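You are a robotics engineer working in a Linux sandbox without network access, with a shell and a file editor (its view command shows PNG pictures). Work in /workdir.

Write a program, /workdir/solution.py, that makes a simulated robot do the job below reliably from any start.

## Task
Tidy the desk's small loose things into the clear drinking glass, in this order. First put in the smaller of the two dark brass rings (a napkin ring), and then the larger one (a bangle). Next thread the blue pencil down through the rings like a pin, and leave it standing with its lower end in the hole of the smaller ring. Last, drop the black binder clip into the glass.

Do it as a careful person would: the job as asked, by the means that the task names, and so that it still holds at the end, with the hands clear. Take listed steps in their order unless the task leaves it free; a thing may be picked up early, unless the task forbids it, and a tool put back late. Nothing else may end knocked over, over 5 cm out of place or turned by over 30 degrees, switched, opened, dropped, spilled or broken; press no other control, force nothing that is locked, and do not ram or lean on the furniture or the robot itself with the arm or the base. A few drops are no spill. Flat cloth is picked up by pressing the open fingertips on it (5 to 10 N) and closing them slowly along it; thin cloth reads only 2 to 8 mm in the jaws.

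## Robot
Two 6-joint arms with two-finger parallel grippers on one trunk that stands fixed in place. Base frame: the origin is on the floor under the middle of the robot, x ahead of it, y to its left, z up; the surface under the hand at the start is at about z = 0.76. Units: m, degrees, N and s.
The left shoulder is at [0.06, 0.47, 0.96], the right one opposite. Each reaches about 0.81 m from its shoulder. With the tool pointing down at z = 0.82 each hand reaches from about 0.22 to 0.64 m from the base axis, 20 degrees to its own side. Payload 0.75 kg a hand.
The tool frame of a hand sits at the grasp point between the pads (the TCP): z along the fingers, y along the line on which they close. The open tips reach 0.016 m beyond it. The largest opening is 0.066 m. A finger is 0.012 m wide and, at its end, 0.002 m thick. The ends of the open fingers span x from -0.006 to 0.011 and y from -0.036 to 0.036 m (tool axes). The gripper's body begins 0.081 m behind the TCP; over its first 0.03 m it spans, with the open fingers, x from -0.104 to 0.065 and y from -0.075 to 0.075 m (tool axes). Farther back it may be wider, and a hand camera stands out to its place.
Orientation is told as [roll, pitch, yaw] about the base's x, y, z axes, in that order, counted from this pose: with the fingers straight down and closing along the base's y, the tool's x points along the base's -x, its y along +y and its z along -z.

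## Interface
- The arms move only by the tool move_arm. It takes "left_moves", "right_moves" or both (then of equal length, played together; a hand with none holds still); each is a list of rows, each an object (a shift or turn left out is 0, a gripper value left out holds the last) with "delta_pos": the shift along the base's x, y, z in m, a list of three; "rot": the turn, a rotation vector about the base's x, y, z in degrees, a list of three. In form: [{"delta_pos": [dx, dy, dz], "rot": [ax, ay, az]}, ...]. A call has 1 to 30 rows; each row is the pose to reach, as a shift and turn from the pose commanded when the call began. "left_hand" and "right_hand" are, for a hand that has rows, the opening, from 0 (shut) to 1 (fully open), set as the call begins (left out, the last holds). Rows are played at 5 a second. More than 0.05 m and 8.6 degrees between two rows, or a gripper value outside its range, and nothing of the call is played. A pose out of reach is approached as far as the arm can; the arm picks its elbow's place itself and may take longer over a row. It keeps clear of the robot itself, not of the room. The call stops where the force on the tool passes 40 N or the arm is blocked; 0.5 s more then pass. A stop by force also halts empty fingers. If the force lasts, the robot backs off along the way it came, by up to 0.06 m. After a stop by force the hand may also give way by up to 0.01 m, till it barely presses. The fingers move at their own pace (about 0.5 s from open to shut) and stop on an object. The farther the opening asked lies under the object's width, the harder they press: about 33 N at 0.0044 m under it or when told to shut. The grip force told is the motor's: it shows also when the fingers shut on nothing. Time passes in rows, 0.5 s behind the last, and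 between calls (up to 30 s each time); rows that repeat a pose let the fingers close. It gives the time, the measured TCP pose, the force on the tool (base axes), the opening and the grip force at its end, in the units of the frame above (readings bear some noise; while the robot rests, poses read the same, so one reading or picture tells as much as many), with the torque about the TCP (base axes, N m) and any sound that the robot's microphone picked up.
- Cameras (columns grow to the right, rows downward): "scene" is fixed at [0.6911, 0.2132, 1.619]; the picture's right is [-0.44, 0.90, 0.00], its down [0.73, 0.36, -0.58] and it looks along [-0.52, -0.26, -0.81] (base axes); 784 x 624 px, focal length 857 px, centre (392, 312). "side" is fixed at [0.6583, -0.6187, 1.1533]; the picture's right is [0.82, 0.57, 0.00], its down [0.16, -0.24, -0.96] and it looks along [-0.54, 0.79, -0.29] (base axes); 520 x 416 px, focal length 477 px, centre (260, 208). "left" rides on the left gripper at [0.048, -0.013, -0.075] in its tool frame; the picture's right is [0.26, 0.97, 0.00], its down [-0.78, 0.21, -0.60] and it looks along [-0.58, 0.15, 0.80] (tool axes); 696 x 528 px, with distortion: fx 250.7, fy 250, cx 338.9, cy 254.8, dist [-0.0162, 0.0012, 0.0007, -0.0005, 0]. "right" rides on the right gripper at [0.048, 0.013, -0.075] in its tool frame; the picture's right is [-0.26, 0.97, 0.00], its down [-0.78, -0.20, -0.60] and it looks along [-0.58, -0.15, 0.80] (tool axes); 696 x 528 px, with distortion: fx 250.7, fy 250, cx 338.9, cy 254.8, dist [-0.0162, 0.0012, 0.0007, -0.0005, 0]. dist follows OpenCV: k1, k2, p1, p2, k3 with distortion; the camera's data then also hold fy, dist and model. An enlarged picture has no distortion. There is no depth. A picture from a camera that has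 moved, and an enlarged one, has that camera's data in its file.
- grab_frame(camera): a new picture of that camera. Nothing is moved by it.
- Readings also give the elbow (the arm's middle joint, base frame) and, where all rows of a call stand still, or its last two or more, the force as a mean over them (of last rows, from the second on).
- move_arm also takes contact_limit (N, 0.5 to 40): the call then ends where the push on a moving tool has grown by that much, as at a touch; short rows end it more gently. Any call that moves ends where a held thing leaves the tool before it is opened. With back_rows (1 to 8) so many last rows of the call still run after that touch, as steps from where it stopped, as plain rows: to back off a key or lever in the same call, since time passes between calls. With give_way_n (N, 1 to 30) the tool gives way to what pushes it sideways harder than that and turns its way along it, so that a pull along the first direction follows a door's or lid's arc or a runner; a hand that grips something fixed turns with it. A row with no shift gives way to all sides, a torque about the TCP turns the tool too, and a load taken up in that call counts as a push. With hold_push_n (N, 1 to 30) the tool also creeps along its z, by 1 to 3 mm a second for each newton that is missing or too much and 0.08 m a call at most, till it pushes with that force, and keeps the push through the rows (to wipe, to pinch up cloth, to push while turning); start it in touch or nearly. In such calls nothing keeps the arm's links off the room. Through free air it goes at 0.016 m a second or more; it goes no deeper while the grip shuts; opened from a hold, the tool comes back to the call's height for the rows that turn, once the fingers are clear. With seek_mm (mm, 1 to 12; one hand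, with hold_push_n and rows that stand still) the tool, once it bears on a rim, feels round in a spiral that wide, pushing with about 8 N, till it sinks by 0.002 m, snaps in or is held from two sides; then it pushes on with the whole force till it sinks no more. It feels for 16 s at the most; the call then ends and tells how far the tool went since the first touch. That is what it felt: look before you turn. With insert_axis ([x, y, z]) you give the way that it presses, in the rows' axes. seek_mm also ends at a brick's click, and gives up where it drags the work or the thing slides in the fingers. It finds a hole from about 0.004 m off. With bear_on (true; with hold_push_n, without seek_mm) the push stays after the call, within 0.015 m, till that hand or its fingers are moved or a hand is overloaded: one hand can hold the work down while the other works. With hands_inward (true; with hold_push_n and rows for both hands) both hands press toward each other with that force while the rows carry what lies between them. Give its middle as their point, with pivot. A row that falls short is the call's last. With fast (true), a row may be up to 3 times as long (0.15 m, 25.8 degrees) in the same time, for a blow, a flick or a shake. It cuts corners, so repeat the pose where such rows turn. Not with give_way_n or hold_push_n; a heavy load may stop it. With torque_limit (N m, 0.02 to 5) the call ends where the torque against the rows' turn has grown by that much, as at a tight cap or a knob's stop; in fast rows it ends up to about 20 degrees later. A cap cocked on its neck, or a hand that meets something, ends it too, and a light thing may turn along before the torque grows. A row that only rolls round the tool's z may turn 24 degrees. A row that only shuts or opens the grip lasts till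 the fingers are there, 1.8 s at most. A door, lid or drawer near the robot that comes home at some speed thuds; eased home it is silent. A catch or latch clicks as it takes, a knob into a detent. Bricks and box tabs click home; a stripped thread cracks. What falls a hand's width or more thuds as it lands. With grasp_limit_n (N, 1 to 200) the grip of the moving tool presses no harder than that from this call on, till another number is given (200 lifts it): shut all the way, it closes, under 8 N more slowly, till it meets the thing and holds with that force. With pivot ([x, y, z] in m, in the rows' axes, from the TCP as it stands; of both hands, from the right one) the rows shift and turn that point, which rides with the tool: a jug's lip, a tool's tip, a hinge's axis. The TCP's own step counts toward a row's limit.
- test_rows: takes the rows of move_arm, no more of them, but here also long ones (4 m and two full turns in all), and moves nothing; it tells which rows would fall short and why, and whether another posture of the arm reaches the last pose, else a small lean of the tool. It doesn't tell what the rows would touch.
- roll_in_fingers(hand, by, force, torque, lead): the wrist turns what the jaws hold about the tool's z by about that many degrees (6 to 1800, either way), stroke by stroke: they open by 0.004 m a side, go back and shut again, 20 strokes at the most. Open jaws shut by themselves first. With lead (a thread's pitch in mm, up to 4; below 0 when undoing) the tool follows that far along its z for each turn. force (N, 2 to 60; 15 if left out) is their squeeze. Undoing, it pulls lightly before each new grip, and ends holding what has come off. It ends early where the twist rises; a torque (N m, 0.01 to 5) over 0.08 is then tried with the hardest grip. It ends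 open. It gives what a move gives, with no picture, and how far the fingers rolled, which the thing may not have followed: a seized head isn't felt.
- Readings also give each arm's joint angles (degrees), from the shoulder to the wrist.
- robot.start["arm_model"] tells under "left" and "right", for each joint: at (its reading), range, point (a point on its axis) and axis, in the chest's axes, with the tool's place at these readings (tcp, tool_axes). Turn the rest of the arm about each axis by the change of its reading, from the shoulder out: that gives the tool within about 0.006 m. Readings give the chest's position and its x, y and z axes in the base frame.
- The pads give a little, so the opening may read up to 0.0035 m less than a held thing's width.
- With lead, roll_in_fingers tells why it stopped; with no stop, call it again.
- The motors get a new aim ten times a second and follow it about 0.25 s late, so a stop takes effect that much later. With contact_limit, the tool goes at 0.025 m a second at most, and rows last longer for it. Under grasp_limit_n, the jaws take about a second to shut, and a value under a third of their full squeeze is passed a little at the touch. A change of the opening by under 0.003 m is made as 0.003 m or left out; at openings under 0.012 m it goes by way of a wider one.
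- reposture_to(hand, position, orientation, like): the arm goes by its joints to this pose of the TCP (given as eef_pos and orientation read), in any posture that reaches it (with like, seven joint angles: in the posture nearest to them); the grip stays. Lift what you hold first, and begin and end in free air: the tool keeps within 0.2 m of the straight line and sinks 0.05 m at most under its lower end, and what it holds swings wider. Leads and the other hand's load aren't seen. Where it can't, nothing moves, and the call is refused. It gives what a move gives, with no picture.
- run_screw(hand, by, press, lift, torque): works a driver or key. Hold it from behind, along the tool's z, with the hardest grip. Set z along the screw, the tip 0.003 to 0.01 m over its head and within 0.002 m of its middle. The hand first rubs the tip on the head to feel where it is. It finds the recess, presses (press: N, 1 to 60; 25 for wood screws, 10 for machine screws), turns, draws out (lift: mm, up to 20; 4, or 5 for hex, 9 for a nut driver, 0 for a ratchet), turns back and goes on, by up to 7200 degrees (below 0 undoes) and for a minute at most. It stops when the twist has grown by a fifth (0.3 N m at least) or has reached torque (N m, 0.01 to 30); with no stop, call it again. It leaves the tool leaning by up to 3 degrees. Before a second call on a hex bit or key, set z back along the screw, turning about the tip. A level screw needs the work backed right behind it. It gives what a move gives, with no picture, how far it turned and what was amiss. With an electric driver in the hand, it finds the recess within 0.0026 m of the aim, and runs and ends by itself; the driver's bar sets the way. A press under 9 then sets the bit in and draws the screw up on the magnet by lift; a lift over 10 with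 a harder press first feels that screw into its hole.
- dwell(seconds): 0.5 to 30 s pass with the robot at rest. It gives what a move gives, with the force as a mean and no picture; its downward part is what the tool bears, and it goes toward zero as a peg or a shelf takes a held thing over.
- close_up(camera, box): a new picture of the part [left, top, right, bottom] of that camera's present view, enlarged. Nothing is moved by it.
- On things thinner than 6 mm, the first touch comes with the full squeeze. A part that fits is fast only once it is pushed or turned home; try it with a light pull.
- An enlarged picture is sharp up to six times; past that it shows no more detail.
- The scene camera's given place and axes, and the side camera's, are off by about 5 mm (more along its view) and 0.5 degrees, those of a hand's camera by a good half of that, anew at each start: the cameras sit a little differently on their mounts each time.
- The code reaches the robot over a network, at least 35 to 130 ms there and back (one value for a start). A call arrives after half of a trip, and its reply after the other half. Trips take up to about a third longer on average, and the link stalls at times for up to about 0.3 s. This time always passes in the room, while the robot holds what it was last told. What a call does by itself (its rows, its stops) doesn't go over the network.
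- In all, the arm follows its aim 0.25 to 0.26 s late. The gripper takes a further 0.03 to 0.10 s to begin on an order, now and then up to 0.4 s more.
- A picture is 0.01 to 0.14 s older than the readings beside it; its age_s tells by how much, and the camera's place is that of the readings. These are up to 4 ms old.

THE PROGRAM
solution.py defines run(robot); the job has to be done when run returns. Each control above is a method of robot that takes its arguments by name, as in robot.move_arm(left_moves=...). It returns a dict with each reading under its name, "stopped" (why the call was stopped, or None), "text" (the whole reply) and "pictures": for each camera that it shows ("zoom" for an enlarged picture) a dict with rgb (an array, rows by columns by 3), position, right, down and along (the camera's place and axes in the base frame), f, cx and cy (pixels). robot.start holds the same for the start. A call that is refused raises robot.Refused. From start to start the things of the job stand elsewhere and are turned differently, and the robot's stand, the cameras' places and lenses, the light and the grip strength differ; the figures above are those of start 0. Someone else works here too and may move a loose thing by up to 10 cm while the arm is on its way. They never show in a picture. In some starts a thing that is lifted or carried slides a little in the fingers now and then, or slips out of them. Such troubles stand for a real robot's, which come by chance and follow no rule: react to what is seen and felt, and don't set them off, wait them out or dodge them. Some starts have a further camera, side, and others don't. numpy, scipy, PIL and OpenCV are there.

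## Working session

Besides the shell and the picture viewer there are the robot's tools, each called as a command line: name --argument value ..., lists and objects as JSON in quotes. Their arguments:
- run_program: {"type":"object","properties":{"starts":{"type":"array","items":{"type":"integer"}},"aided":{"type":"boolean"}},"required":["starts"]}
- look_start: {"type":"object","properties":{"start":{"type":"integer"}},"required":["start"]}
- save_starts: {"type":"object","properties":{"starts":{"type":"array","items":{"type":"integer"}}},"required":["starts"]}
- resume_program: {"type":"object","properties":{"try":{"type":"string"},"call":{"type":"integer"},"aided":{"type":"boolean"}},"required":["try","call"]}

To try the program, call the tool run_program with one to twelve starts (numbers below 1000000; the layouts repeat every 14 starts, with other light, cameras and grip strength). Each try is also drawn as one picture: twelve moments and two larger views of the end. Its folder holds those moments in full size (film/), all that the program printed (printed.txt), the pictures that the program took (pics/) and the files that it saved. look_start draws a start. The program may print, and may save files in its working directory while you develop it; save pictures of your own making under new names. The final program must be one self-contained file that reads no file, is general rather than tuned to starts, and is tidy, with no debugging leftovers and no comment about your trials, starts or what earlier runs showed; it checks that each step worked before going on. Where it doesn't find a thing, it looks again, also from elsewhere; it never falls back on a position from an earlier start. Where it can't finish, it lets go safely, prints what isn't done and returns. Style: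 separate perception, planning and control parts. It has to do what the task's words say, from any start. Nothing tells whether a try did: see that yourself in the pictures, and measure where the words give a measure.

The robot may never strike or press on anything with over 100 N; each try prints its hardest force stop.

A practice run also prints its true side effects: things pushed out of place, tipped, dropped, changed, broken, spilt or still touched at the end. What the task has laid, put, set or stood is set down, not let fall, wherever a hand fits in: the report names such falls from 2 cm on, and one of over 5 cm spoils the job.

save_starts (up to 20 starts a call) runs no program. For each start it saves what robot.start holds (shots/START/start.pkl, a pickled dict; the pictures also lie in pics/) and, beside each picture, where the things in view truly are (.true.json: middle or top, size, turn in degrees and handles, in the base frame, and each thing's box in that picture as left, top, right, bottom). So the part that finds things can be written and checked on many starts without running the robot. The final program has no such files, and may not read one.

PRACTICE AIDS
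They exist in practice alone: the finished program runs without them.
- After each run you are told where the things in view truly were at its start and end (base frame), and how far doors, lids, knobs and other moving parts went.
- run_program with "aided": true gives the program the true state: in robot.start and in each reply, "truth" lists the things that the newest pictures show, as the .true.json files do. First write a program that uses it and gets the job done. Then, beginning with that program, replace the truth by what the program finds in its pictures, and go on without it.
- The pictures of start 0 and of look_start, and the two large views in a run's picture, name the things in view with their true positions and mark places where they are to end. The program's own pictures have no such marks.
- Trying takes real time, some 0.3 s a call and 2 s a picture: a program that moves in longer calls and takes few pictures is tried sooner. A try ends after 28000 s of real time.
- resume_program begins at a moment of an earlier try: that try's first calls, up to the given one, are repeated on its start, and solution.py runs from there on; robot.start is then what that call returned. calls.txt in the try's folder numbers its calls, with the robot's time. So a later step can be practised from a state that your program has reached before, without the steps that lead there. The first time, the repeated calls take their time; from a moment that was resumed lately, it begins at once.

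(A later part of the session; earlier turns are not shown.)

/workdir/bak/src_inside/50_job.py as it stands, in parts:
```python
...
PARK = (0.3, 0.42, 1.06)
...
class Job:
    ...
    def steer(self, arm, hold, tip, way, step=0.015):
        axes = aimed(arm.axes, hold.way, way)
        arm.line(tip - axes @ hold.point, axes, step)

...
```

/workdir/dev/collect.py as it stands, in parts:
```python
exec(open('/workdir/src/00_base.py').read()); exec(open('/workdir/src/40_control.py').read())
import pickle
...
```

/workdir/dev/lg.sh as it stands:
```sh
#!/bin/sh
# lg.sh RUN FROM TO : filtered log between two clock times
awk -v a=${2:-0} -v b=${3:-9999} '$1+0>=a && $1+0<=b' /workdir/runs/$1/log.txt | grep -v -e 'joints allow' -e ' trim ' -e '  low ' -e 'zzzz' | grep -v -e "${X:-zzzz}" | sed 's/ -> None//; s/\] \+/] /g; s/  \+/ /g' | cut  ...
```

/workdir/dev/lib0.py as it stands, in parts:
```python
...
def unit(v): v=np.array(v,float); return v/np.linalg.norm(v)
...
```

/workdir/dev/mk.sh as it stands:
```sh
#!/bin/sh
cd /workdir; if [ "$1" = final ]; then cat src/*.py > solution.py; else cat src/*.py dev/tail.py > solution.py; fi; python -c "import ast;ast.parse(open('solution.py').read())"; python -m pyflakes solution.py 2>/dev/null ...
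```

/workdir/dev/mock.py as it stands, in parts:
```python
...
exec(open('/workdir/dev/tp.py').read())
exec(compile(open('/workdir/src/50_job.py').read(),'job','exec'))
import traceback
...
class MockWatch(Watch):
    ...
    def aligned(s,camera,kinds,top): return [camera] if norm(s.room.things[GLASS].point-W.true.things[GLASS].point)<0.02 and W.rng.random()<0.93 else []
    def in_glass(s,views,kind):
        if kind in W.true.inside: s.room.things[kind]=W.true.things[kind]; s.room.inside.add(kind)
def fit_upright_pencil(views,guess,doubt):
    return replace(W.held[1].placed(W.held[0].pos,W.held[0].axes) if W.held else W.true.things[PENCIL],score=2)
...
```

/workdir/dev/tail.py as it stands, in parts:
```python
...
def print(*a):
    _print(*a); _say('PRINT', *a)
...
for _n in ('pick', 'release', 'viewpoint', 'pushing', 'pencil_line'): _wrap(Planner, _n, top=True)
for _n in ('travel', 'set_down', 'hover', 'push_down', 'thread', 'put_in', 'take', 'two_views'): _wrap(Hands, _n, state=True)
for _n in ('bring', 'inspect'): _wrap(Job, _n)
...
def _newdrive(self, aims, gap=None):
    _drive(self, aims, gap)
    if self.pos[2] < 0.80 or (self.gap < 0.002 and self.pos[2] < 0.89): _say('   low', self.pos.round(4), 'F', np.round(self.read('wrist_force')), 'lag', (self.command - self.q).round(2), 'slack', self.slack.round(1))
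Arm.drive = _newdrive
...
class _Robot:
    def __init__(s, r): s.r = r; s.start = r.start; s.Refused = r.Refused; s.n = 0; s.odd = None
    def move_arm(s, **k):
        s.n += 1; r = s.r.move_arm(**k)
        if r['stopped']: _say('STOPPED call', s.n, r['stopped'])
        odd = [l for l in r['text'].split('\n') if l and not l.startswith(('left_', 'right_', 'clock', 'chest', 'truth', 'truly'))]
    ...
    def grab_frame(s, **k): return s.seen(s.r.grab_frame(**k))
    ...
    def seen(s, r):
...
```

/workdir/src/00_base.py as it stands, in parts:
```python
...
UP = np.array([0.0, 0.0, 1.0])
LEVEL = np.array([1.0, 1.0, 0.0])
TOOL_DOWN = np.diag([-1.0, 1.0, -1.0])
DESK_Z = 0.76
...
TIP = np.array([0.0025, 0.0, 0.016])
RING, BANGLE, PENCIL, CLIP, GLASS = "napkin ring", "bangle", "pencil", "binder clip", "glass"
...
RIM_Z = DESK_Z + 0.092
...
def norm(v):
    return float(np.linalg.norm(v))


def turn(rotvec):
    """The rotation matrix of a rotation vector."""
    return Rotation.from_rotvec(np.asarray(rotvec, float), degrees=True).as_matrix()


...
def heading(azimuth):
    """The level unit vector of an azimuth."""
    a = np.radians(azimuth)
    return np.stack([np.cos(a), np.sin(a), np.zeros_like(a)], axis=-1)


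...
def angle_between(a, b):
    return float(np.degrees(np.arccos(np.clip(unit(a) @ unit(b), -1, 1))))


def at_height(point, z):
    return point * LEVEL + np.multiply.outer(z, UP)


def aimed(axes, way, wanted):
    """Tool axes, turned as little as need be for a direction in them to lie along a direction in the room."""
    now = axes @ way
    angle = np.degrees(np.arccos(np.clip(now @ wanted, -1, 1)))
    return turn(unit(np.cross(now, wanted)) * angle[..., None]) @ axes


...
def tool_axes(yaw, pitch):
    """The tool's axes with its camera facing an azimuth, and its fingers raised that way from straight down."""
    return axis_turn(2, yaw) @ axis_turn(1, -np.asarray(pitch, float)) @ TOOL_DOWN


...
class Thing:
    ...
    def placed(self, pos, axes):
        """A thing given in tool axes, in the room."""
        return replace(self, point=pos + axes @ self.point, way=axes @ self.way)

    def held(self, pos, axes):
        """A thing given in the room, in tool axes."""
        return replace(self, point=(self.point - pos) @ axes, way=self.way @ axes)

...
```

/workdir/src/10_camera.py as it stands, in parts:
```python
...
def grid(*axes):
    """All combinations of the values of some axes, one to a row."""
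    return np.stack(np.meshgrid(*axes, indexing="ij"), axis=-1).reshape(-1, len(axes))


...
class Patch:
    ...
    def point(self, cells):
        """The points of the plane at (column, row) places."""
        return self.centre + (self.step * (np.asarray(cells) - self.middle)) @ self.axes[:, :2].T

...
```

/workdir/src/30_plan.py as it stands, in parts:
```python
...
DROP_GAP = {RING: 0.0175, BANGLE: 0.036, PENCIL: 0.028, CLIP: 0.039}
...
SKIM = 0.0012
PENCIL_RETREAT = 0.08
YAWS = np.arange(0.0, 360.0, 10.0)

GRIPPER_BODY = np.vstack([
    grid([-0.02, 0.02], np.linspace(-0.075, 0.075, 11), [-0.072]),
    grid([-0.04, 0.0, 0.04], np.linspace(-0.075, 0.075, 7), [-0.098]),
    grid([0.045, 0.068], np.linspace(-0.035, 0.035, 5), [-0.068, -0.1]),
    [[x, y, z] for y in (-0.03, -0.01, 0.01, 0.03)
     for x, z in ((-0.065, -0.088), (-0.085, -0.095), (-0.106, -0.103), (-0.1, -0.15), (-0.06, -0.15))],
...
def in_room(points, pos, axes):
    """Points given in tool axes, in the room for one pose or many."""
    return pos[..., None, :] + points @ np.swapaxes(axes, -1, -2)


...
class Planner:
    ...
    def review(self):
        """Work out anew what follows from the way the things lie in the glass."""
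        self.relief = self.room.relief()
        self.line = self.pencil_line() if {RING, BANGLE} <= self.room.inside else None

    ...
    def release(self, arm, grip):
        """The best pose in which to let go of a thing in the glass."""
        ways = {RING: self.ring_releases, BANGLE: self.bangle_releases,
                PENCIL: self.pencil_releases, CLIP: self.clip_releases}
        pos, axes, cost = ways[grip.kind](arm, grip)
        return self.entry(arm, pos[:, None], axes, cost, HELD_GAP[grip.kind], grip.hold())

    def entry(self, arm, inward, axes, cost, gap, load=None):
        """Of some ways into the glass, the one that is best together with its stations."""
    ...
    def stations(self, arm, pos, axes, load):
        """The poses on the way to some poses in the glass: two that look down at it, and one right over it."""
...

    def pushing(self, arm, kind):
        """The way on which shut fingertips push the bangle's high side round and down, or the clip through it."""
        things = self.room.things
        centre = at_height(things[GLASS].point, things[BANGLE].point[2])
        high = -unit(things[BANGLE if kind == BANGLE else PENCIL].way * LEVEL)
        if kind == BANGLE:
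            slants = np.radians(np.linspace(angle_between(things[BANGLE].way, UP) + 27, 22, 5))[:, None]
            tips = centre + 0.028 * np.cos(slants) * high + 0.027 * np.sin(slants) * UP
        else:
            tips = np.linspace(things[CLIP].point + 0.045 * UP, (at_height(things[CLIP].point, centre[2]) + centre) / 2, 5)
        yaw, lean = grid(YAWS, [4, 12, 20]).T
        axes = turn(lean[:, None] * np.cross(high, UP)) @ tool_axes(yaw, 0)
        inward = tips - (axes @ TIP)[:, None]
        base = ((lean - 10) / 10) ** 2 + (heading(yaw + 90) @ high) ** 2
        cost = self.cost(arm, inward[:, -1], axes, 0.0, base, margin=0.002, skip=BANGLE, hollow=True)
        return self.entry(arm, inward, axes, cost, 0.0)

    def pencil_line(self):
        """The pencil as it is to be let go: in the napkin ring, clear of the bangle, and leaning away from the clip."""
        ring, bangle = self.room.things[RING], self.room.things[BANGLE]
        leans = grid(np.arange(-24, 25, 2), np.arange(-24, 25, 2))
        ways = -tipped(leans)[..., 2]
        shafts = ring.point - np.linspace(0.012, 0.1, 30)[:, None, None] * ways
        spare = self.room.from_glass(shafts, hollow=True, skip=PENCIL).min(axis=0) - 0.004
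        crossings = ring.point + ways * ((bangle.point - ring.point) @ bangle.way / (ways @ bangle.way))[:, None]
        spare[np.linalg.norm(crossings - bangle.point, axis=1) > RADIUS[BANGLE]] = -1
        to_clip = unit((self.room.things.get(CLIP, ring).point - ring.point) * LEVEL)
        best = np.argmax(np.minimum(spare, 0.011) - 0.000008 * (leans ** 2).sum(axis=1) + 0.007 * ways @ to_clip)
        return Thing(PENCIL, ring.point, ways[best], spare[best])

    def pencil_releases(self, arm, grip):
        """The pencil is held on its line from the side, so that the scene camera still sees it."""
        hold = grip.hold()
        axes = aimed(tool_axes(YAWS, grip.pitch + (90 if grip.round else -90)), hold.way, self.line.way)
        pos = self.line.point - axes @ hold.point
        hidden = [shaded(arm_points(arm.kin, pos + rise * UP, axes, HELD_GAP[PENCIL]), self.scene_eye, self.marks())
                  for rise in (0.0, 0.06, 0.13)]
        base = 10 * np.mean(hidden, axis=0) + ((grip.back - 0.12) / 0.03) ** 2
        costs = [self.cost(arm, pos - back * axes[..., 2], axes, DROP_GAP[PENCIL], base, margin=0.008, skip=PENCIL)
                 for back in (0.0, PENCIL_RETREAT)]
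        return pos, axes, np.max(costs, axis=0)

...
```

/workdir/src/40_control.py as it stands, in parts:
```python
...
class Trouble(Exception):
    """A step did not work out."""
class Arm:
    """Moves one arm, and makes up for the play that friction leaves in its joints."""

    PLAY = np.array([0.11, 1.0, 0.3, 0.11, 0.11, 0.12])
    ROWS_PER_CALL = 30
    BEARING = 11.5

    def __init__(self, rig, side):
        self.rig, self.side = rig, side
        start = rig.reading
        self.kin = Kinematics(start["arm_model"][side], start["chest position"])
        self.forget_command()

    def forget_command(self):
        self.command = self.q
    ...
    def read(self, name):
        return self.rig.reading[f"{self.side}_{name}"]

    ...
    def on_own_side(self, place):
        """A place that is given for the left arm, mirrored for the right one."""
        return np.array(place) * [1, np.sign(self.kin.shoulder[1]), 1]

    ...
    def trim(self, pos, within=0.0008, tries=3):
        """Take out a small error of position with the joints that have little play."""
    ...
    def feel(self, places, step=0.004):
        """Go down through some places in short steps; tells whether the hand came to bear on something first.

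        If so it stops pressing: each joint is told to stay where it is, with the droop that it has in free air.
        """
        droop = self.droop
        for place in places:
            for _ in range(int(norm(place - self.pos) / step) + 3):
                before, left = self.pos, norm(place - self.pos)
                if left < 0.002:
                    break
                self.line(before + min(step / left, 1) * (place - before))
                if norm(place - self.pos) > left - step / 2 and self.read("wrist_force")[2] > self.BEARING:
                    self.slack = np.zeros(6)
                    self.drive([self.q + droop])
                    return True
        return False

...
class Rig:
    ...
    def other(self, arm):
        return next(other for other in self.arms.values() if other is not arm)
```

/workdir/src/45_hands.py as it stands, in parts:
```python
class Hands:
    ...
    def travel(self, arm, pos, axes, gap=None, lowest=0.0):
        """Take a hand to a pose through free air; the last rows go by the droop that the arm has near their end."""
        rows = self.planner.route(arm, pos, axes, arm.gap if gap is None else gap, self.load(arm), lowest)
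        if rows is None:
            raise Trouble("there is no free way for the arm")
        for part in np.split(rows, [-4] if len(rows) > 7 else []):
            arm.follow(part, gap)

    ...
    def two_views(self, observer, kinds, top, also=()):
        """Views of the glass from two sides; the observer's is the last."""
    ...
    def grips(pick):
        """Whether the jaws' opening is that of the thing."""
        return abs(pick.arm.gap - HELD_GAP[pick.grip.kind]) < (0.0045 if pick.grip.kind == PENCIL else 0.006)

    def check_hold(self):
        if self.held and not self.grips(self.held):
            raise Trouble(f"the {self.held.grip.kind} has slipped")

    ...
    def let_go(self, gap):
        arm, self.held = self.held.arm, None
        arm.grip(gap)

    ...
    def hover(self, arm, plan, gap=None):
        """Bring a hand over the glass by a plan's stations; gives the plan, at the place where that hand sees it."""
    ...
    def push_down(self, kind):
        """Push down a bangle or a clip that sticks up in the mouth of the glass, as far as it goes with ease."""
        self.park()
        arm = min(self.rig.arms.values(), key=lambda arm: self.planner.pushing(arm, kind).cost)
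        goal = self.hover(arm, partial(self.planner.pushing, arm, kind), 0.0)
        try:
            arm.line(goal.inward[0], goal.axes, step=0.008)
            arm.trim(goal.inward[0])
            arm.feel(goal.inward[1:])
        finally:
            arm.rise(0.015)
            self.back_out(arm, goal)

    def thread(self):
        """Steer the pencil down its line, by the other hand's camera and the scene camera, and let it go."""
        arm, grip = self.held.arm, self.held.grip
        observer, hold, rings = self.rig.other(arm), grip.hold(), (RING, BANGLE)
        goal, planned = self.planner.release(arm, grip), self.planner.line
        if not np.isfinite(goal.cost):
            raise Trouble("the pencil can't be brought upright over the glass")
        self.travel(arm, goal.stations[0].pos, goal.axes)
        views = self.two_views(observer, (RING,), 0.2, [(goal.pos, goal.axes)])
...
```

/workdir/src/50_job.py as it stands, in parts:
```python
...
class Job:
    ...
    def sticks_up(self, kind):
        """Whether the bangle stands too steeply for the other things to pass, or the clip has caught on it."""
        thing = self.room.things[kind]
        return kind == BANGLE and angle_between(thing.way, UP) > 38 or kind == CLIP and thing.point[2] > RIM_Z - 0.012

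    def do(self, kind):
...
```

```bash
cd /workdir; cat > dev/t22.py <<'E'
"""bangle fits in the glass against the truth"""
import re, sys, glob, numpy as np
def nums(s): return [float(x) for x in re.findall(r'-?\d+\.?\d*(?:e-?\d+)?', s)]
for r in sorted(sum([glob.glob(f'/workdir/runs/{p}*') for p in sys.argv[1:]], [])):
    try: L = open(r + '/log.txt').read().split('\n')
    except Exception: continue
    ban = None; out = []
    for l in L:
        if 'TRUE brass' in l: ban = nums(l.split('bangle')[1])
        if 'fit_ring' in l and '-> <bangle' in l and ban:
            v = nums(l.split('-> <bangle')[1])
            out.append(f'{1000*(ban[2]-.852):.0f}/{1000*(v[2]-.852):.0f} t{ban[4]:.0f}/{np.degrees(np.arccos(min(v[5],1))):.0f} s{v[6]:.2f}')
    print(r[14:], ' | '.join(out))
E
python dev/t22.py 025 026; python dev/t19.py 025 026 2>&1 | tail -50
```

```text
025_start27 -5/-3 t34/34 s0.61 | -5/-4 t34/35 s0.56 | -20/-18 t50/49 s0.46 | -24/-25 t38/42 s0.55
025_start28 -16/-15 t54/56 s0.62 | -17/-16 t31/31 s0.65 | -17/-16 t31/32 s0.49 | -18/-17 t31/28 s0.56 | -18/-16 t27/24 s0.53
025_start29 -20/-19 t58/57 s0.39 | -20/-19 t58/56 s0.41 | -20/-19 t58/57 s0.40 | -20/-19 t58/57 s0.35 | -20/-19 t58/57 s0.38 | -20/-22 t58/68 s0.40
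025_start30 -18/-16 t43/39 s0.48 | -18/-16 t42/41 s0.53 | -18/-17 t42/41 s0.53 | -18/-17 t42/41 s0.48 | -18/-18 t42/41 s0.46 | -18/-16 t42/34 s0.38
025_start31 -17/-16 t33/31 s0.53 | -17/-16 t33/33 s0.49
025_start32 -2/-2 t31/28 s0.68 | -2/-2 t30/28 s0.60 | -28/-28 t77/70 s0.45 | -28/-30 t77/70 s0.56
025_start33 -17/-15 t58/61 s0.55 | -18/-17 t48/46 s0.48 | -18/-16 t48/46 s0.46 | -18/-17 t48/47 s0.41 | -18/-17 t48/48 s0.42 | -18/-35 t48/65 s0.46
025_start34 -18/-17 t34/33 s0.52 | -18/-17 t34/35 s0.48 | -18/-17 t33/88 s0.35
025_start35 -17/-17 t35/35 s0.48
025_start36 -18/-17 t33/33 s0.58 | -18/-16 t33/33 s0.52 | -18/-22 t33/33 s0.57 | -18/-18 t33/33 s0.60 | -18/-16 t33/33 s0.48 | -18/-20 t33/33 s0.48
025_start37 -17/-18 t43/41 s0.47 | -17/-16 t30/31 s0.62 | -17/-18 t30/31 s0.57 | -18/-17 t30/32 s0.55 | -18/-16 t29/30 s0.41
025_start38 -3/3 t33/27 s0.46 | -3/-1 t33/31 s0.46 | -28/6 t86/82 s0.27
026_start39 -17/-13 t35/33 s0.50 | -17/-15 t35/33 s0.49 | -17/-15 t35/35 s0.48 | -17/-14 t35/35 s0.48 | -18/-15 t35/35 s0.47 | -21/-21 t42/41 s0.53 | -23/-16 t62/39 s0.43
026_start40 -7/-7 t27/23 s0.54 | -7/-8 t27/26 s0.53 | -18/-18 t28/27 s0.47 | -18/-17 t28/28 s0.55
026_start41 -18/-17 t36/34 s0.53 | -18/-18 t36/34 s0.50 | -18/-18 t36/34 s0.46 | -18/-17 t36/32 s0.49
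026_start42 -7/-5 t33/34 s0.62 | -7/-6 t33/32 s0.49 | -7/-6 t33/32 s0.47 | -7/-6 t33/30 s0.62 | -15/-17 t45/49 s0.44
026_start43 -5/-3 t28/22 s0.53 | -5/-2 t28/20 s0.51 | -20/-18 t31/32 s0.44 | -20/-19 t31/30 s0.38
026_start44 -18/-19 t36/37 s0.53 | -18/-20 t36/36 s0.46 | -18/-22 t36/37 s0.51 | -18/-17 t36/37 s0.51 | -18/-15 t36/34 s0.52
025 7 none  s -0.13 [-0.    0.03] 0.9s mid err [ -10. -202.   94.] old [-35. -34.  28.] lean 12/96 az 134/-179 tip-ring 27
025 16 none  s -0.07 [-0.    0.08] 0.7s mid err [ -12. -206.   94.] old [-43. -58.  51.] lean 11/96 az 131/-179 tip-ring 26
025 42 stand s 1.02 [0.58 0.5 ] 0.7s mid err [ 1.  0. -1.] old [-0.  3.  5.] lean 30/30 az -65/-65 tip-ring 12
025 53 stand s 1.38 [0.62 0.78] 0.7s mid err [-1.  1.  1.] old [-7. 19. 33.] lean 32/31 az -71/-68 tip-ring 13
026 7 none  s 0.19 [-0.    0.32] 0.9s mid err [  22. -156.   90.] old [  15. -231.   47.] lean 18/96 az 142/-89 tip-ring 22
026 16 none  s 0.07 [-0.   0.2] 1.0s mid err [  24. -159.   90.] old [  14. -231.   43.] lean 18/96 az 145/-89 tip-ring 17
026 32 stand s 1.53 [0.87 0.69] 0.8s mid err [ 2.  0. -1.] old [ 2.  0. -0.] lean 28/29 az 14/12 tip-ring 14
026 47 stand s 1.71 [0.79 0.92] 0.7s mid err [-2. -0.  6.] old [1. 1. 1.] lean 25/26 az 13/17 tip-ring 12
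```

```bash
cd /workdir; cp -r src bak/src_run026; python - <<'E'
import re
def sub(f,a,b):
    s=open(f).read(); assert s.count(a)==1,(f,a,s.count(a)); open(f,'w').write(s.replace(a,b))
# feel
sub('src/40_control.py','    BEARING = 11.5\n','    BEARING, PRESSING = 11.5, 15.0\n')
sub('src/40_control.py','''                if norm(place - self.pos) > left - step / 2 and self.read("wrist_force")[2] > self.BEARING:
''','''                stalled = norm(place - self.pos) > left - step / 2
                if self.read("wrist_force")[2] > (self.BEARING if stalled else self.PRESSING):
''')
# pushing
s=open('src/30_plan.py').read()
a=s.index('    def pushing(self, arm, kind):'); b=s.index('    def pencil_line(self):')
s=s[:a]+'''    def push_line(self, kind):
        """The places through which the fingertips push a thing down, the jaws' opening, and the thing's high side.

        The clip is pushed through the bangle, a steep bangle round by its high side, and another at both its sides.
        """
        things = self.room.things
        centre = at_height(things[GLASS].point, things[BANGLE].point[2])
        high = -unit(things[BANGLE if kind == BANGLE else PENCIL].way * LEVEL)
        if kind == CLIP:
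            clip = things[CLIP].point
            return np.linspace(clip + 0.045 * UP, (at_height(clip, centre[2]) + centre) / 2, 5), 0.0, high
        slant = angle_between(things[BANGLE].way, UP)
        if slant < BANGLE_TOO_STEEP:
            return np.linspace(centre + 0.022 * UP, at_height(centre, BANGLE_SEAT_Z), 5), 0.048, high
        slants = np.radians(np.linspace(slant + 27, 22, 5))[:, None]
        return centre + 0.028 * np.cos(slants) * high + 0.027 * np.sin(slants) * UP, 0.0, high

    def pushing(self, arm, kind):
        """The best way for a hand to push a thing down: its jaws' line lies level across the thing's slope."""
        tips, gap, high = self.push_line(kind)
        yaw, lean = grid(YAWS, [4, 12, 20]).T
        axes = turn(lean[:, None] * np.cross(high, UP)) @ tool_axes(yaw, 0)
        inward = tips - (axes @ TIP)[:, None]
        base = ((lean - 10) / 10) ** 2 + (20 if gap else 1) * (heading(yaw + 90) @ high) ** 2
        cost = self.cost(arm, inward[:, -2 if gap else -1], axes, gap, base, margin=0.002, skip=BANGLE, hollow=True)
        return self.entry(arm, inward, axes, cost, gap)

'''+s[b:]
open('src/30_plan.py','w').write(s)
sub('src/30_plan.py','PENCIL_RETREAT = 0.08\n','PENCIL_RETREAT = 0.08\nBANGLE_SEAT_Z, BANGLE_TOO_STEEP = RIM_Z - 0.018, 38\n')
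sub('src/45_hands.py','''        goal = self.hover(arm, partial(self.planner.pushing, arm, kind), 0.0)
''','''        goal = self.hover(arm, partial(self.planner.pushing, arm, kind), self.planner.push_line(kind)[1])
''')
sub('src/50_job.py','''        """Whether the bangle stands too steeply for the other things to pass, or the clip has caught on it."""
        thing = self.room.things[kind]
        return kind == BANGLE and angle_between(thing.way, UP) > 38 or kind == CLIP and thing.point[2] > RIM_Z - 0.012
''','''        """Whether the bangle or the clip has caught in the mouth, or the bangle is too steep for the rest to pass."""
        thing = self.room.things[kind]
        steep = kind == BANGLE and angle_between(thing.way, UP) >= BANGLE_TOO_STEEP
        return steep or kind in (BANGLE, CLIP) and thing.point[2] > RIM_Z - 0.012
''')
E
X='zzz' W=200 sh dev/lg.sh 026_start39 270 400 | head -90
```

```text
 270.0 TRUE pencil [0.296, 0.106, 0.972] -25.0 91
 270.0 pic 39 scene call 205
 270.0 align 0.54 shift [-0.5 3.4 -0.4] tilt [-0.3 1.2 0. ] grain 0.38
 270.0 TRUE pencil [0.295, 0.106, 0.971] -24.0 91
 270.0 pic 40 right call 206
 270.0 align 0.48 shift [-0.9 -2.5 -0.9] tilt [-0.5 0.8 -0. ] grain 0.59
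 270.0 fit_upright_pencil [<pencil [0.3024 0.1023 0.8785] [ 0.07 -0.03 -1. ] s2.00> 0.0040] -> <pencil [0.3023 0.1024 0.8785] [ 0.06 -0.04 -1. ] s2.00> 
 274.3 TRUE pencil [0.301, 0.104, 0.922] -29.0 91
 274.3 pic 41 scene call 210
 274.3 align 0.50 shift [0.1 3.7 0.6] tilt [-0. 1.2 0. ] grain 0.38
 274.3 pic 42 right call 211
 274.3 align 0.45 shift [-1.1 -3.1 -0.6] tilt [-0.3 0.8 0. ] grain 0.59
 274.3 fit_upright_pencil [<pencil [0.3068 0.0998 0.8294] [ 0.06 -0.04 -1. ] s2.00> 0.0040] -> <pencil [0.3067 0.0997 0.8312] [ 0.06 -0.04 -1. ] s2.00> 
 277.5 TRUE pencil [0.303, 0.104, 0.891] -25.0 91
 277.5 pic 43 scene call 214
 277.5 align 0.42 shift [-1.9 2.7 -3. ] tilt [-0. 1.5 0. ] grain 0.38
 277.5 TRUE pencil [0.303, 0.103, 0.891] -25.0 91
 277.5 pic 44 right call 215
 277.5 align 0.40 shift [-0.7 -4.8 1.7] tilt [-1.6 0.3 0. ] grain 0.59
 277.5 fit_upright_pencil [<pencil [0.3087 0.0999 0.8004] [ 0.06 -0.03 -1. ] s2.00> 0.0040] -> <pencil [0.3084 0.1004 0.8011] [ 0.06 -0.03 -1. ] s2.00> 
 277.5 STOPPED call 216 stopped in row 3 (left hand): the force on the tool passed its limit at 40 N (the readings are from after the stop); the commanded pose is now the measured one
 281.9 thread !! Trouble a move was stopped: stopped in row 3 (left hand): the force on the tool passed its limit at 40 N (the readings are from after the stop); the commanded pose is now the measured
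 281.9 bring !! Trouble a move was stopped: stopped in row 3 (left hand): the force on the tool passed its limit at 40 N (the readings are from after the stop); the commanded pose is now the measured 
 281.9 PRINT a move was stopped: stopped in row 3 (left hand): the force on the tool passed its limit at 40 N (the readings are from after the stop); the commanded pose is now the measured one
 287.6 travel [right [ 0.3 -0.42 1.06] yaw 0 p 0] | [ 0.3001 -0.4201 1.0612] gap 0.0657 F [12. 4. 5.]
 302.5 travel [left [0.4175 0.2 0.8172] yaw 180 p 0] | [0.4167 0.2002 0.8166] gap 0.0055 F [ 4. -4. 6.]
 307.7 feel [] -> True | [0.4172 0.1992 0.7783] gap 0.0055 F [ 8. -6. 4.]
 311.4 grip [0.0280] | [0.4184 0.2 0.78 ] gap 0.0276 F [ 1. -2. -1.]
 312.8 set_down [Pose([0.4175 0.2 0.7772] yaw 180 p 0 c2.9)] 
 322.2 travel [left [0.3 0.42 1.06] yaw 0 p 0] | [0.2999 0.4203 1.0607] gap 0.0276 F [12. -3. 5.]
 322.2 TRUE pencil [0.411, 0.196, 0.764] 180.0 18
 322.2 pic 45 scene call 237
 322.2 glass_moved [] -> False 
 322.2 glance [] 
 322.2 pencil_line [] -> <pencil [0.3096 0.0986 0.7792] [ 0.07 -0.03 -1. ] s0.01> 
 322.2 pick [pencil] -> Pick(left G(pencil p10 r0 b0.12 l0) yaw -180 c1.6 relay None) 
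 333.2 travel [left [0.4569 0.1999 0.8867] yaw 180 p 10 0.0280] | [0.458 0.2 0.8865] gap 0.0276 F [-18. 12. -0.]
 333.2 pic 46 left call 241
 333.2 thing [left pencil] -> <pencil [0.3124 0.1984 0.764 ] [-1. -0. -0.] s0.76> 
 334.8 pic 47 left call 243
 334.8 thing [left pencil] -> <pencil [0.3118 0.199 0.764 ] [-1. -0. -0.] s0.75> 
 334.8 pic 48 scene call 244
 334.8 glass_moved [] -> False 
 343.9 feel [] -> True | [0.4336 0.1986 0.7799] gap 0.0276 F [-7. 6. -0.]
 346.0 grip [0.0000] | [0.4325 0.1992 0.7815] gap 0.0055 F [-2. 3. 0.]
 347.2 take [Pick(left G(pencil p10 r0 b0.12 l0) yaw -180 c1.6 relay None)] | [0.431 0.2 0.8065] gap 0.0055 F [-3. 2. -9.]
 347.2 release [left G(pencil p10 r0 b0.12 l0)] -> Pose([0.3013 0.1172 0.8983] yaw 90 p -82 c1.0) 
 360.3 travel [left [0.3013 0.1172 1.0301] yaw 90 p -82] | [0.3008 0.1171 1.0299] gap 0.0055 F [15. -7. -6.]
 360.3 viewpoint [right] -> Pose([ 0.3655 -0.0609 0.9545] yaw 105 p 16 c2.3) 
 366.3 travel [right [ 0.3655 -0.0609 0.9545] yaw 105 p 16 0.0660] | [ 0.3643 -0.0621 0.9536] gap 0.0657 F [-13. -14. -2.]
 366.3 TRUE pencil [0.3, 0.1, 1.006] -4.0 89
 366.3 pic 49 scene call 263
 366.3 align 0.52 shift [-0.9 2.7 -1.5] tilt [-0.3 1.2 0. ] grain 0.44
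 366.3 pic 50 right call 264
 366.3 align 0.51 shift [-1.1 -4. 0.1] tilt [-0. 0.9 -0. ] grain 0.79
 366.3 two_views [right [napkin ring] 0.2000] -> [view view] | [ 0.3643 -0.0621 0.9536] gap 0.0657 F [-13. -14. -2.]
 366.3 fit_ring [<bangle [0.3104 0.0966 0.851 ] [0. 0. 1.] s0.00> [[0] [0] arr(11,)] arr(17,)] -> <bangle [0.3092 0.0986 0.8378] [-0.2 -0.54 0.82] s0.48> 
 366.3 pencil_line [] -> <pencil [0.3096 0.0986 0.7792] [ 0.1 -0.03 -0.99] s0.01> 
 366.3 fit_upright_pencil [<pencil [0.3077 0.0997 0.9104] [ 0.07 -0.03 -1. ] s0.00> 0.0150] -> <pencil [0.3082 0.1008 0.9143] [ 0.07 -0. -1. ] s2.00> 
 370.3 TRUE pencil [0.286, 0.105, 0.968] -20.0 90
 370.3 pic 51 scene call 268
 370.3 align 0.55 shift [-2.3 3.6 -1.5] tilt [ 0.3 1.5 -0. ] grain 0.38
 370.3 pic 52 right call 269
 370.3 align 0.48 shift [-1.1 -3.1 -0.6] tilt [-0.3 0.8 -0. ] grain 0.59
 370.3 fit_upright_pencil [<pencil [0.2977 0.1013 0.8776] [ 0.1 -0.04 -0.99] s2.00> 0.0040] -> <pencil [0.2978 0.1 0.8774] [ 0.1 -0.03 -0.99] s2.00> 
 373.9 TRUE pencil [0.292, 0.106, 0.919] -18.0 90
 373.9 pic 53 scene call 272
 373.9 align 0.51 shift [-0.6 3.4 -0.4] tilt [0. 0.9 0. ] grain 0.38
 373.9 TRUE pencil [0.293, 0.106, 0.919] -18.0 90
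 373.9 pic 54 right call 273
 373.9 align 0.45 shift [-1.1 -3.9 0.3] tilt [-0.8 0.8 -0. ] grain 0.59
 373.9 fit_upright_pencil [<pencil [0.3041 0.1024 0.8279] [ 0.1 -0.02 -0.99] s2.00> 0.0040] -> <pencil [0.3027 0.1029 0.8286] [ 0.1 -0.03 -0.99] s2.00> 
 376.2 TRUE pencil [0.297, 0.102, 0.891] -15.0 89
 376.2 pic 55 scene call 275
 376.2 align 0.50 shift [-1.6 3.1 -1.8] tilt [-0. 1.2 0. ] grain 0.38
 376.2 pic 56 right call 276
 376.2 align 0.44 shift [-0.9 -3.8 0.3] tilt [-0.8 0.8 0. ] grain 0.59
 376.2 fit_upright_pencil [<pencil [0.3068 0.1002 0.801 ] [ 0.1 -0.02 -0.99] s2.00> 0.0040] -> <pencil [0.306 0.1001 0.8016] [ 0.1 -0.02 -0.99] s2.00> 
 378.4 TRUE pencil [0.299, 0.101, 0.865] -14.0 89
 378.4 pic 57 scene call 278
 378.4 align 0.43 shift [-1.7 2.7 -2.8] tilt [-0. 1.1 -0. ] grain 0.38
 378.4 TRUE pencil [0.3, 0.101, 0.866] -14.0 89
 378.4 pic 58 right call 279
 378.4 align 0.45 shift [-1.1 -2.5 -0.9] tilt [-0.5 0.8 -0. ] grain 0.59
 378.4 fit_upright_pencil [<pencil [0.3093 0.0992 0.7766] [ 0.1 -0.02 -0.99] s2.00> 0.0040] -> <pencil [0.3084 0.0993 0.7792] [ 0.1 -0.02 -0.99] s2.00> 
 380.5 grip [0.0280] | [0.3001 0.1189 0.89 ] gap 0.0276 F [-8. 4. 8.]
 389.6 travel [left [0.3 0.42 1.06] yaw 0 p 0] | [0.2993 0.4199 1.0598] gap 0.0276 F [ 1. -0. -10.]
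 389.6 thread [] 
 389.6 bring [pencil] 
 389.6 viewpoint [right []] -> Pose([ 0.3546 -0.0199 0.928 ] yaw 105 p 16 c1.3) 
```

```bash
cd /workdir; python - <<'E'
def sub(f,a,b):
    s=open(f).read(); assert s.count(a)==1,(f,a,s.count(a)); open(f,'w').write(s.replace(a,b))
s=open('src/45_hands.py').read()
a=s.index('    def thread(self):')
s=s[:a]+'''    def steer(self, arm, pencil, line, back):
        """Bring the held pencil's tip to a place so far back on its line; gives the pencil as it is then seen.

        Near the end of the line, the hand feels its way.
        """
        tip, cameras = line.point - back * line.way, ("scene", self.rig.other(arm).side)
        for _ in range(3):
            hold, bears = pencil.held(arm.pos, arm.axes), False
            if back > 0.03:
                axes = aimed(arm.axes, hold.way, line.way) if angle_between(pencil.way, line.way) > 2.5 else arm.axes
                arm.line(tip - axes @ hold.point, axes, step=0.01)
            else:
                bears = arm.feel([tip - arm.axes @ hold.point])
            if not bears:
                arm.trim(tip - arm.axes @ hold.point, within=0.0015, tries=2)
            self.check_hold()
            views = [view for camera in cameras for view in self.watch.aligned(camera, (RING, BANGLE), 0.15)]
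            if not views:
                raise Trouble("the glass is not where it was")
            pencil = fit_upright_pencil(views, hold.placed(arm.pos, arm.axes), 0.004)
            if norm((pencil.point - tip) * [1, 1, 0.25 if bears else 0.5]) < 0.004:
                break
        if norm((pencil.point - tip) * [1, 1, 0.6]) > 0.01:
            raise Trouble("the pencil does not follow its line")
        return pencil

    def thread(self):
        """Steer the pencil down its line, by the other hand's camera and the scene camera, and let it go."""
        arm, grip = self.held.arm, self.held.grip
        goal, planned = self.planner.release(arm, grip), self.planner.line
        if not np.isfinite(goal.cost):
            raise Trouble("the pencil can't be brought upright over the glass")
        self.travel(arm, goal.stations[0].pos, goal.axes)
        views = self.two_views(self.rig.other(arm), (RING,), 0.2, [(goal.pos, goal.axes)])
        self.watch.in_glass(views, BANGLE)
        self.planner.review()
        pencil, line = fit_upright_pencil(views, grip.hold().placed(arm.pos, arm.axes), 0.015), self.planner.line
        if pencil.score < 2 or norm(line.point - planned.point) > 0.02:
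            raise Trouble("the pencil is not to be seen over the glass")
        hold = pencil.held(arm.pos, arm.axes)
        try:
            for back in (0.1, 0.05, 0.022, -0.002):
                pencil = self.steer(arm, pencil, line, back)
            self.let_go(DROP_GAP[PENCIL])
        finally:
            if self.held and self.grips(self.held):
                arm.line(arm.pos - max(RIM_Z + 0.03 - hold.placed(arm.pos, arm.axes).point[2], 0) * line.way)
            else:
                arm.line(arm.pos - PENCIL_RETREAT * arm.axes[:, 2])
        self.travel(arm, arm.on_own_side(self.PARK), TOOL_DOWN, lowest=self.PARK[2])
'''
open('src/45_hands.py','w').write(s)
sub('src/30_plan.py','''        base = 10 * np.mean(hidden, axis=0) + ((grip.back - 0.12) / 0.03) ** 2
''','''        over_desk = in_room(GRIPPER_BODY, pos, axes)[..., 2].min(axis=1) - DESK_Z
        base = 10 * np.mean(hidden, axis=0) + ((grip.back - 0.12) / 0.03) ** 2 + (np.maximum(0.05 - over_desk, 0) / 0.015) ** 2
''')
E
sh dev/mk.sh; cat dev/mocks.sh; cat dev/mock.py | head -150; for r in 40 42 43; do grep -n -e 'bring \[bangle' -A8 runs/026_start$r/log.txt | cut -c1-150 | head -12; done
```

```text
#!/bin/sh
cd /workdir
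(timeout 560 python dev/mock.py $(seq $1 2 $2) > /tmp/m0.txt 2>&1 & timeout 560 python dev/mock.py $(seq $(($1+1)) 2 $2) > /tmp/m1.txt 2>&1; wait)
cat /tmp/m0.txt /tmp/m1.txt | sort -n > /tmp/m.txt
echo ok $(grep -c ' OK ' /tmp/m.txt) relays $(grep -o '[0-9]R' /tmp/m.txt | wc -l); grep -v ' OK ' /tmp/m.txt | cut -c1-300
import sys; ARGS=sys.argv[1:]; __name__='x'
exec(open('/workdir/dev/tp.py').read())
exec(compile(open('/workdir/src/50_job.py').read(),'job','exec'))
import traceback
class Refused(Exception): pass
class World:
    Refused=Refused
    def __init__(s,seed):
        s.rng=np.random.default_rng(seed); s.rig,s.room,s.P=fake(seed%14); s.rig.robot=s; s.room.lookalikes=[]
        s.true=copy.copy(s.room); s.true.things=dict(s.room.things); s.true.inside=set(); s.true.back=1.0
        s.cmd={}; s.held=None; s.notes=[]; s.calls=0; s.worst=(1,''); s.worstg=(1,'')
        for side,a in s.rig.arms.items(): a.forget_command(); s.cmd[side]=a.q
        s.move=s.rng.choice([RING,BANGLE,PENCIL,CLIP,GLASS]); s.slip=s.rng.choice([0,0.004,0.01])
    def shove(s,kind):
        t=s.true.things[kind]
        for _ in range(200):
            n=replace(t,point=t.point+s.rng.uniform(0.05,0.1)*heading(s.rng.uniform(0,360)))
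            sp=n.spine()[0]; sp=at_height(sp,0.77) if kind==GLASS else sp
            if s.true.from_clutter(sp,kind).min()>0.015 and (kind==GLASS or s.true.from_glass(sp).min()>0.02) and sp[:,0].min()>s.true.front-0.005 and sp[:,0].max()<0.6 and abs(sp[:,1]).max()<0.3:
                if kind==GLASS: s.true.follow_glass(n)
                else: s.true.things[kind]=n
                s.notes.append(f'moved {kind[:4]} {n.middle()[:2].round(2)}'); return
    def drop(s,arm):
        t=s.held[1].placed(arm.pos,arm.axes); s.held=None; k=t.kind; G=s.true.things[GLASS].point
        if norm((t.point-G)[:2])<0.03:
            s.true.inside.add(k); w=heading(s.rng.uniform(0,360) if k!=PENCIL else azimuth_of(-t.way)+s.rng.normal(0,30))
            if k==BANGLE: t=replace(t,way=turn(s.rng.uniform(20,50)*w)@UP)
            s.true.things[k]={RING:Thing(k,at_height(G,0.778)),BANGLE:Thing(k,at_height(G,0.836),t.way*np.sign(t.way[2])),CLIP:Thing(k,at_height(G+0.008*w,s.rng.choice([0.8,0.85]))),
                PENCIL:Thing(k,at_height(G-0.01*w,0.772),unit(at_height(G-0.01*w,0.772)-at_height(G+0.02*w,0.836)))}[k]
        else:
            w=UP if k in RADIUS else unit(t.way*LEVEL); s.true.things[k]=Thing(k,at_height(t.middle(),REST_Z[k])+(k==PENCIL)*0.086*w,w)
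    def move_arm(s,**k):
        s.calls+=1; side='left' if 'left_moves' in k else 'right'; a=s.rig.arms[side]; r=s.rig.reading; r['stopped']=None; r[side+'_wrist_force']=[0,0,5]
        g=k.get(side+'_hand')
        if g is not None:
            g*=FULL_GAP
            if s.held and s.held[0] is a:
                if g>a.gap+0.001: s.drop(a)
                else: g=a.gap
            elif g<0.001:
                for kind,t in list(s.true.things.items()):
                    if kind!=GLASS and a.gap>0.01 and t.distance(a.pos+a.axes@(TIP-0.004*UP))<0.002 and (kind not in s.true.inside or kind==PENCIL):
                        s.held=(a,s.true.things.pop(kind).held(a.pos,a.axes)); s.true.inside.discard(kind); g=HELD_GAP[kind]; break
            r[side+'_finger_gap']=g
        p0,R0=a.kin.chain(s.cmd[side])[2:]; assert len(k[side+'_moves'])<=30
        for row in k[side+'_moves']:
            c=a.kin.joints(p0+row['delta_pos'],turn(row['rot'])@R0); s.cmd[side]=c
            q=np.clip(a.q,c-a.play(c),c+a.play(c)); p,R=a.kin.pose(q)
            if ((q<a.kin.limits[:,0])|(q>a.kin.limits[:,1])).any(): s.notes.append('LIMIT'); break
            pts=in_room(gripper_points(a.gap),p,R)
            if pts[:,2].min()<DESK_Z-0.0005:
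                r[side+'_wrist_force']=[0,0,15]; lift=DESK_Z-pts[:,2].min(); q=a.kin.joints(p+lift*UP,R); pts=pts+lift*UP
                if lift>0.012: s.notes.append('RAMDESK')
            setq(a,q); where=[f.name for f in traceback.extract_stack()[:-1] if "45_" in f.filename][::-1][:2]; where=["<".join(where)]
            T=s.true; keep=T.things; T.things={GLASS:keep[GLASS],**{x:keep[x] for x in T.inside}}
            d=T.from_clutter(pts).min()+T.CELL/2; T.things=keep
            if d<s.worst[0]: s.worst=(round(d,3),where)
            d=T.from_glass(pts[:len(GRIPPER_BODY)],True).min()
            if d<s.worstg[0]: s.worstg=(round(d,3),where)
            if s.move and s.move in T.things and s.move not in T.inside and norm(p-T.things[s.move].middle())<0.2 : s.shove(s.move); s.move=None
            if a.gap<0.002 and BANGLE in T.inside and p[2]<0.865 and norm((p-keep[GLASS].point)[:2])<0.04: keep[BANGLE]=replace(keep[BANGLE],way=unit(UP+0.55*unit(keep[BANGLE].way*LEVEL)))
            if s.held and s.held[0] is a and s.rng.random()<s.slip and p[0]>0.27:
                s.notes.append('slip '+s.held[1].kind[:4]); s.drop(a); r[side+'_finger_gap']=0.0; r['stopped']='slipped'; s.cmd[side]=a.q; break
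        return r
class MockWatch(Watch):
    def glance(s,camera='scene',held=None):
        for k,t in W.true.things.items():
            if k==GLASS: s.room.follow_glass(t)
            elif k not in W.true.inside and (camera!='scene' or W.rng.random()<0.85): s.room.things[k]=t
    def thing(s,side,kind): return W.true.things.get(kind) if kind not in W.true.inside else None
    def glass(s,side,load,higher): return W.true.things[GLASS]
    def glass_moved(s,view=None): return s.room.follow_glass(W.true.things[GLASS])>0.03
    def aligned(s,camera,kinds,top): return [camera] if norm(s.room.things[GLASS].point-W.true.things[GLASS].point)<0.02 and W.rng.random()<0.93 else []
    def in_glass(s,views,kind):
        if kind in W.true.inside: s.room.things[kind]=W.true.things[kind]; s.room.inside.add(kind)
def fit_upright_pencil(views,guess,doubt):
    return replace(W.held[1].placed(W.held[0].pos,W.held[0].axes) if W.held else W.true.things[PENCIL],score=2)
def init(j,robot):
    j.rig,j.room,j.planner=W.rig,W.room,W.P; j.eyes=W.P.eyes; j.watch=MockWatch(j.eyes,j.room); j.hands=Hands(j.rig,j.room,j.watch,j.planner)
Job.__init__=init
_p=print
def print(*a): W.notes.append("'"+" ".join(map(str,a))[4:].replace(" has ","-")[:38]+"'")
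_pick=Planner.pick
def pick(s,kind):
    p=_pick(s,kind); W.notes.append(f'{kind[:2]}{p.cost:.0f}'+'R'*bool(p.relay)); return p
Planner.pick=pick
for seed in map(int,ARGS):
    W=World(seed)
    try: run(W)
    except Exception: W.notes.append("EXC "+traceback.format_exc().strip().split("\n")[-1])
    _p(seed,'OK' if len(W.true.inside)==4 else 'FAIL',W.calls,'clut',W.worst[0],W.worst[1][0] if W.worst[0]<0.012 else '','glass',W.worstg[0],W.worstg[1][0] if W.worstg[0]<0.01 else '',' '.join(W.notes),flush=True)
141: 154.2 bring [bangle] -> None 
142- 154.2 viewpoint [right []] -> Pose([0.3707 0.028  0.9411] yaw 105 p 44 c2.1) 
143- 156.7 TEXT ["right joints allow a turn about the tool's z of: [250.0, -100.0]"]
144- 158.3 travel [right [0.3707 0.028  0.9411] yaw 105 p 44 0.0660] -> None | [0.3719 0.0278 0.9396] gap 0.0660 F [-17. -15.  -2.]
145- 158.3   TRUE napkin ring [0.33, 0.099, 0.778] -21.0 0
146- 158.3   TRUE tumbler [0.33, 0.099, 0.806] -88.0 0
147- 158.3   TRUE brass bangle [0.33, 0.101, 0.845] -122.0 27
148- 158.3   pic 16 scene call 106
149- 158.3 align 0.54 shift [-10.2   1.3  -0.2] tilt [-1.1  0.5  0. ] grain 0.34
143: 139.4 bring [bangle] -> None 
144- 139.4 viewpoint [right []] -> Pose([ 0.4268 -0.0423  0.9542] yaw 120 p 34 c0.1) 
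145- 139.4 TEXT ["right joints allow a turn about the tool's z of: [240.0, -100.0]"]
146- 142.0 TEXT ["right joints allow a turn about the tool's z of: [260.0, -80.0]"]
147- 143.4 travel [right [ 0.4268 -0.0423  0.9542] yaw 120 p 34 0.0660] -> None | [ 0.4275 -0.0418  0.9531] gap 0.0660 F [-21. -15.  -3.]
148- 143.4   TRUE napkin ring [0.39, 0.002, 0.778] 125.0 0
149- 143.4   TRUE tumbler [0.388, 0.001, 0.806] 68.0 0
150- 143.4   TRUE brass bangle [0.389, 0.001, 0.845] -159.0 33
151- 143.4   pic 16 scene call 108
144: 156.7 bring [bangle] -> None 
145- 156.7 viewpoint [right []] -> Pose([ 0.3777 -0.0238  0.9411] yaw 120 p 44 c0.7) 
146- 156.7 TEXT ["right joints allow a turn about the tool's z of: [250.0, -90.0]"]
147- 160.4 TEXT ["right joints allow a turn about the tool's z of: [270.0, -80.0]"]
148- 161.8 travel [right [ 0.3777 -0.0238  0.9411] yaw 120 p 44 0.0660] -> None | [ 0.3764 -0.0255  0.9411] gap 0.0656 F [1. 1. 5.]
149- 161.8   TRUE brass bangle [0.328, 0.035, 0.847] -135.0 28
150- 161.8   pic 16 scene call 110
151- 161.8 align 0.59 shift [-7.5  2.2  4.7] tilt [-0.5  0.3 -0. ] grain 0.33
152- 161.8   pic 17 right call 111
```

```bash
cd /workdir; sed -i 's/if a.gap<0.002 and BANGLE in T.inside and p\[2\]<0.865/if (a.gap<0.002 or abs(a.gap-0.048)<0.001) and BANGLE in T.inside and p[2]<0.865/; s/keep\[BANGLE\]=replace(keep\[BANGLE\],way=/keep[BANGLE]=replace(keep[BANGLE],point=at_height(keep[BANGLE].point,0.835),way=/; s/BANGLE:Thing(k,at_height(G,0.836)/BANGLE:Thing(k,at_height(G,s.rng.choice([0.836,0.846]))/' dev/mock.py; sed -i "s/for _n in ('travel', 'set_down', 'hover',/for _n in ('travel', 'set_down', 'steer', 'hover',/; s/(self.gap < 0.002 and self.pos\[2\] < 0.89)/((self.gap < 0.008 or self.gap > 0.044) and self.pos[2] < 0.925)/" dev/tail.py; sh dev/mk.sh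; sh dev/mocks.sh 0 27
```

```text
ok 28 relays 14
```

resume_program --try "026_start40" --call 106 --aided true

```text
start 40: the program ran to its end; ended at 158 s after 0 calls; force stops 0; side effects: none; picture: runs/027_start40/film.png
truly, at the start (base frame, m): napkin ring middle [0.303, -0.093, 0.766], turned 61.0 degrees; tumbler middle [0.33, 0.1, 0.806], turned -90.0 degrees; brass bangle middle [0.435, -0.122, 0.766], turned -7.0 degrees; pencil middle [0.25, 0.35, 0.764], turned 85.0 degrees; binder clip middle [0.438, 0.054, 0.768], turned -98.0 degrees; lid middle [0.575, 0.13, 0.844], turned -90.0 degrees; letter middle [0.41, -0.345, 0.787], its own corners [[0.273, -0.268, 0.79], [0.301, -0.455, 0.77], [0.547, -0.422, 0.789], [0.518, -0.235, 0.766]], 100% lying open; stapled manual middle [0.425, -0.31, 0.763], turned -82.0 degrees; lid middle [0.54, 0.07, 0.799], turned -90.0 degrees; usb stick middle [0.54, -0.1, 0.764], turned -20.0 degrees; monitor middle [0.7, -0.115, 0.975], turned -88.0 degrees; balm jar middle [0.54, 0.07, 0.781], turned -90.0 degrees; vitamin bottle middle [0.575, 0.13, 0.804], turned -90.0 degrees
truly, at the end (base frame, m): napkin ring middle [0.33, 0.099, 0.778], turned -21.0 degrees; tumbler middle [0.33, 0.099, 0.806], turned -88.0 degrees; brass bangle middle [0.33, 0.101, 0.845], turned -122.0 degrees; pencil middle [0.25, 0.35, 0.764], turned 85.0 degrees; binder clip middle [0.438, 0.054, 0.768], turned -98.0 degrees; lid middle [0.54, 0.07, 0.799], turned -90.0 degrees; balm jar middle [0.54, 0.07, 0.781], turned -90.0 degrees; lid middle [0.575, 0.13, 0.844], turned -90.0 degrees; vitamin bottle middle [0.575, 0.13, 0.804], turned -90.0 degrees; usb stick middle [0.54, -0.1, 0.764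], turned -20.0 degrees; glasses case middle [0.65, 0.07, 0.78], turned -80.0 degrees; monitor middle [0.7, -0.115, 0.975], turned -88.0 degrees; lid middle [0.67, 0.19, 0.879], turned -90.0 degrees; file folder middle [0.47, 0.45, 0.764], turned -30.0 degrees; file folder middle [0.51, 0.426, 0.781], turned 14.0 degrees; stapled report middle [0.5, 0.42, 0.773], turned -70.0 degrees
truly, parts that move: monitor power key slides from 0 (shut) to 3 (open) mm: -0 at the start, -0 to -0 on the way, -0 at the end; keyboard enter key slides from 0 (shut) to 3 (open) mm: -0 at the start, -0 to -0 on the way, -0 at the end; keyboard print key slides from 0 (shut) to 3 (open) mm: -0 at the start, -0 to -0 on the way, -0 at the end
~^^^^^^^^^^^^^^^
  File "solution.py", line 2166, in run
    job = Job(robot)
  File "solution.py", line 2270, in _newinit
    self.rig = Rig(robot); self.room = None; _job[0] = self; _init(self, robot)
                                                             ~~~~~^^^^^^^^^^^^^
  File "solution.py", line 2033, in __init__
    self.eyes = Eyes(self.rig)
                ~~~~^^^^^^^^^^
  File "solution.py", line 846, in __init__
    pictures = {camera: rig.reading["pictures"][camera] for camera in ("scene", *rig.arms)}
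                        ~~~~~~~~~~~~~~~~~~~~~~~^^^^^^^^
KeyError: 'scene'
```

```bash
cd /workdir; python - <<'E'
s=open('dev/tail.py').read()
s=s.replace("""    def __init__(s, r): s.r = r; s.start = r.start; s.Refused = r.Refused; s.n = 0; s.odd = None
""","""    def __init__(s, r):
        s.r = r; s.start = dict(r.start); s.Refused = r.Refused; s.n = 0; s.odd = None
        if len(s.start.get('pictures') or {}) < 3: s.start['pictures'] = {c: r.grab_frame(camera=c)['pictures'][c] for c in ('scene', 'left', 'right')}
""")
open('dev/tail.py','w').write(s)
E
sh dev/mk.sh
```

```text
(no output)
```

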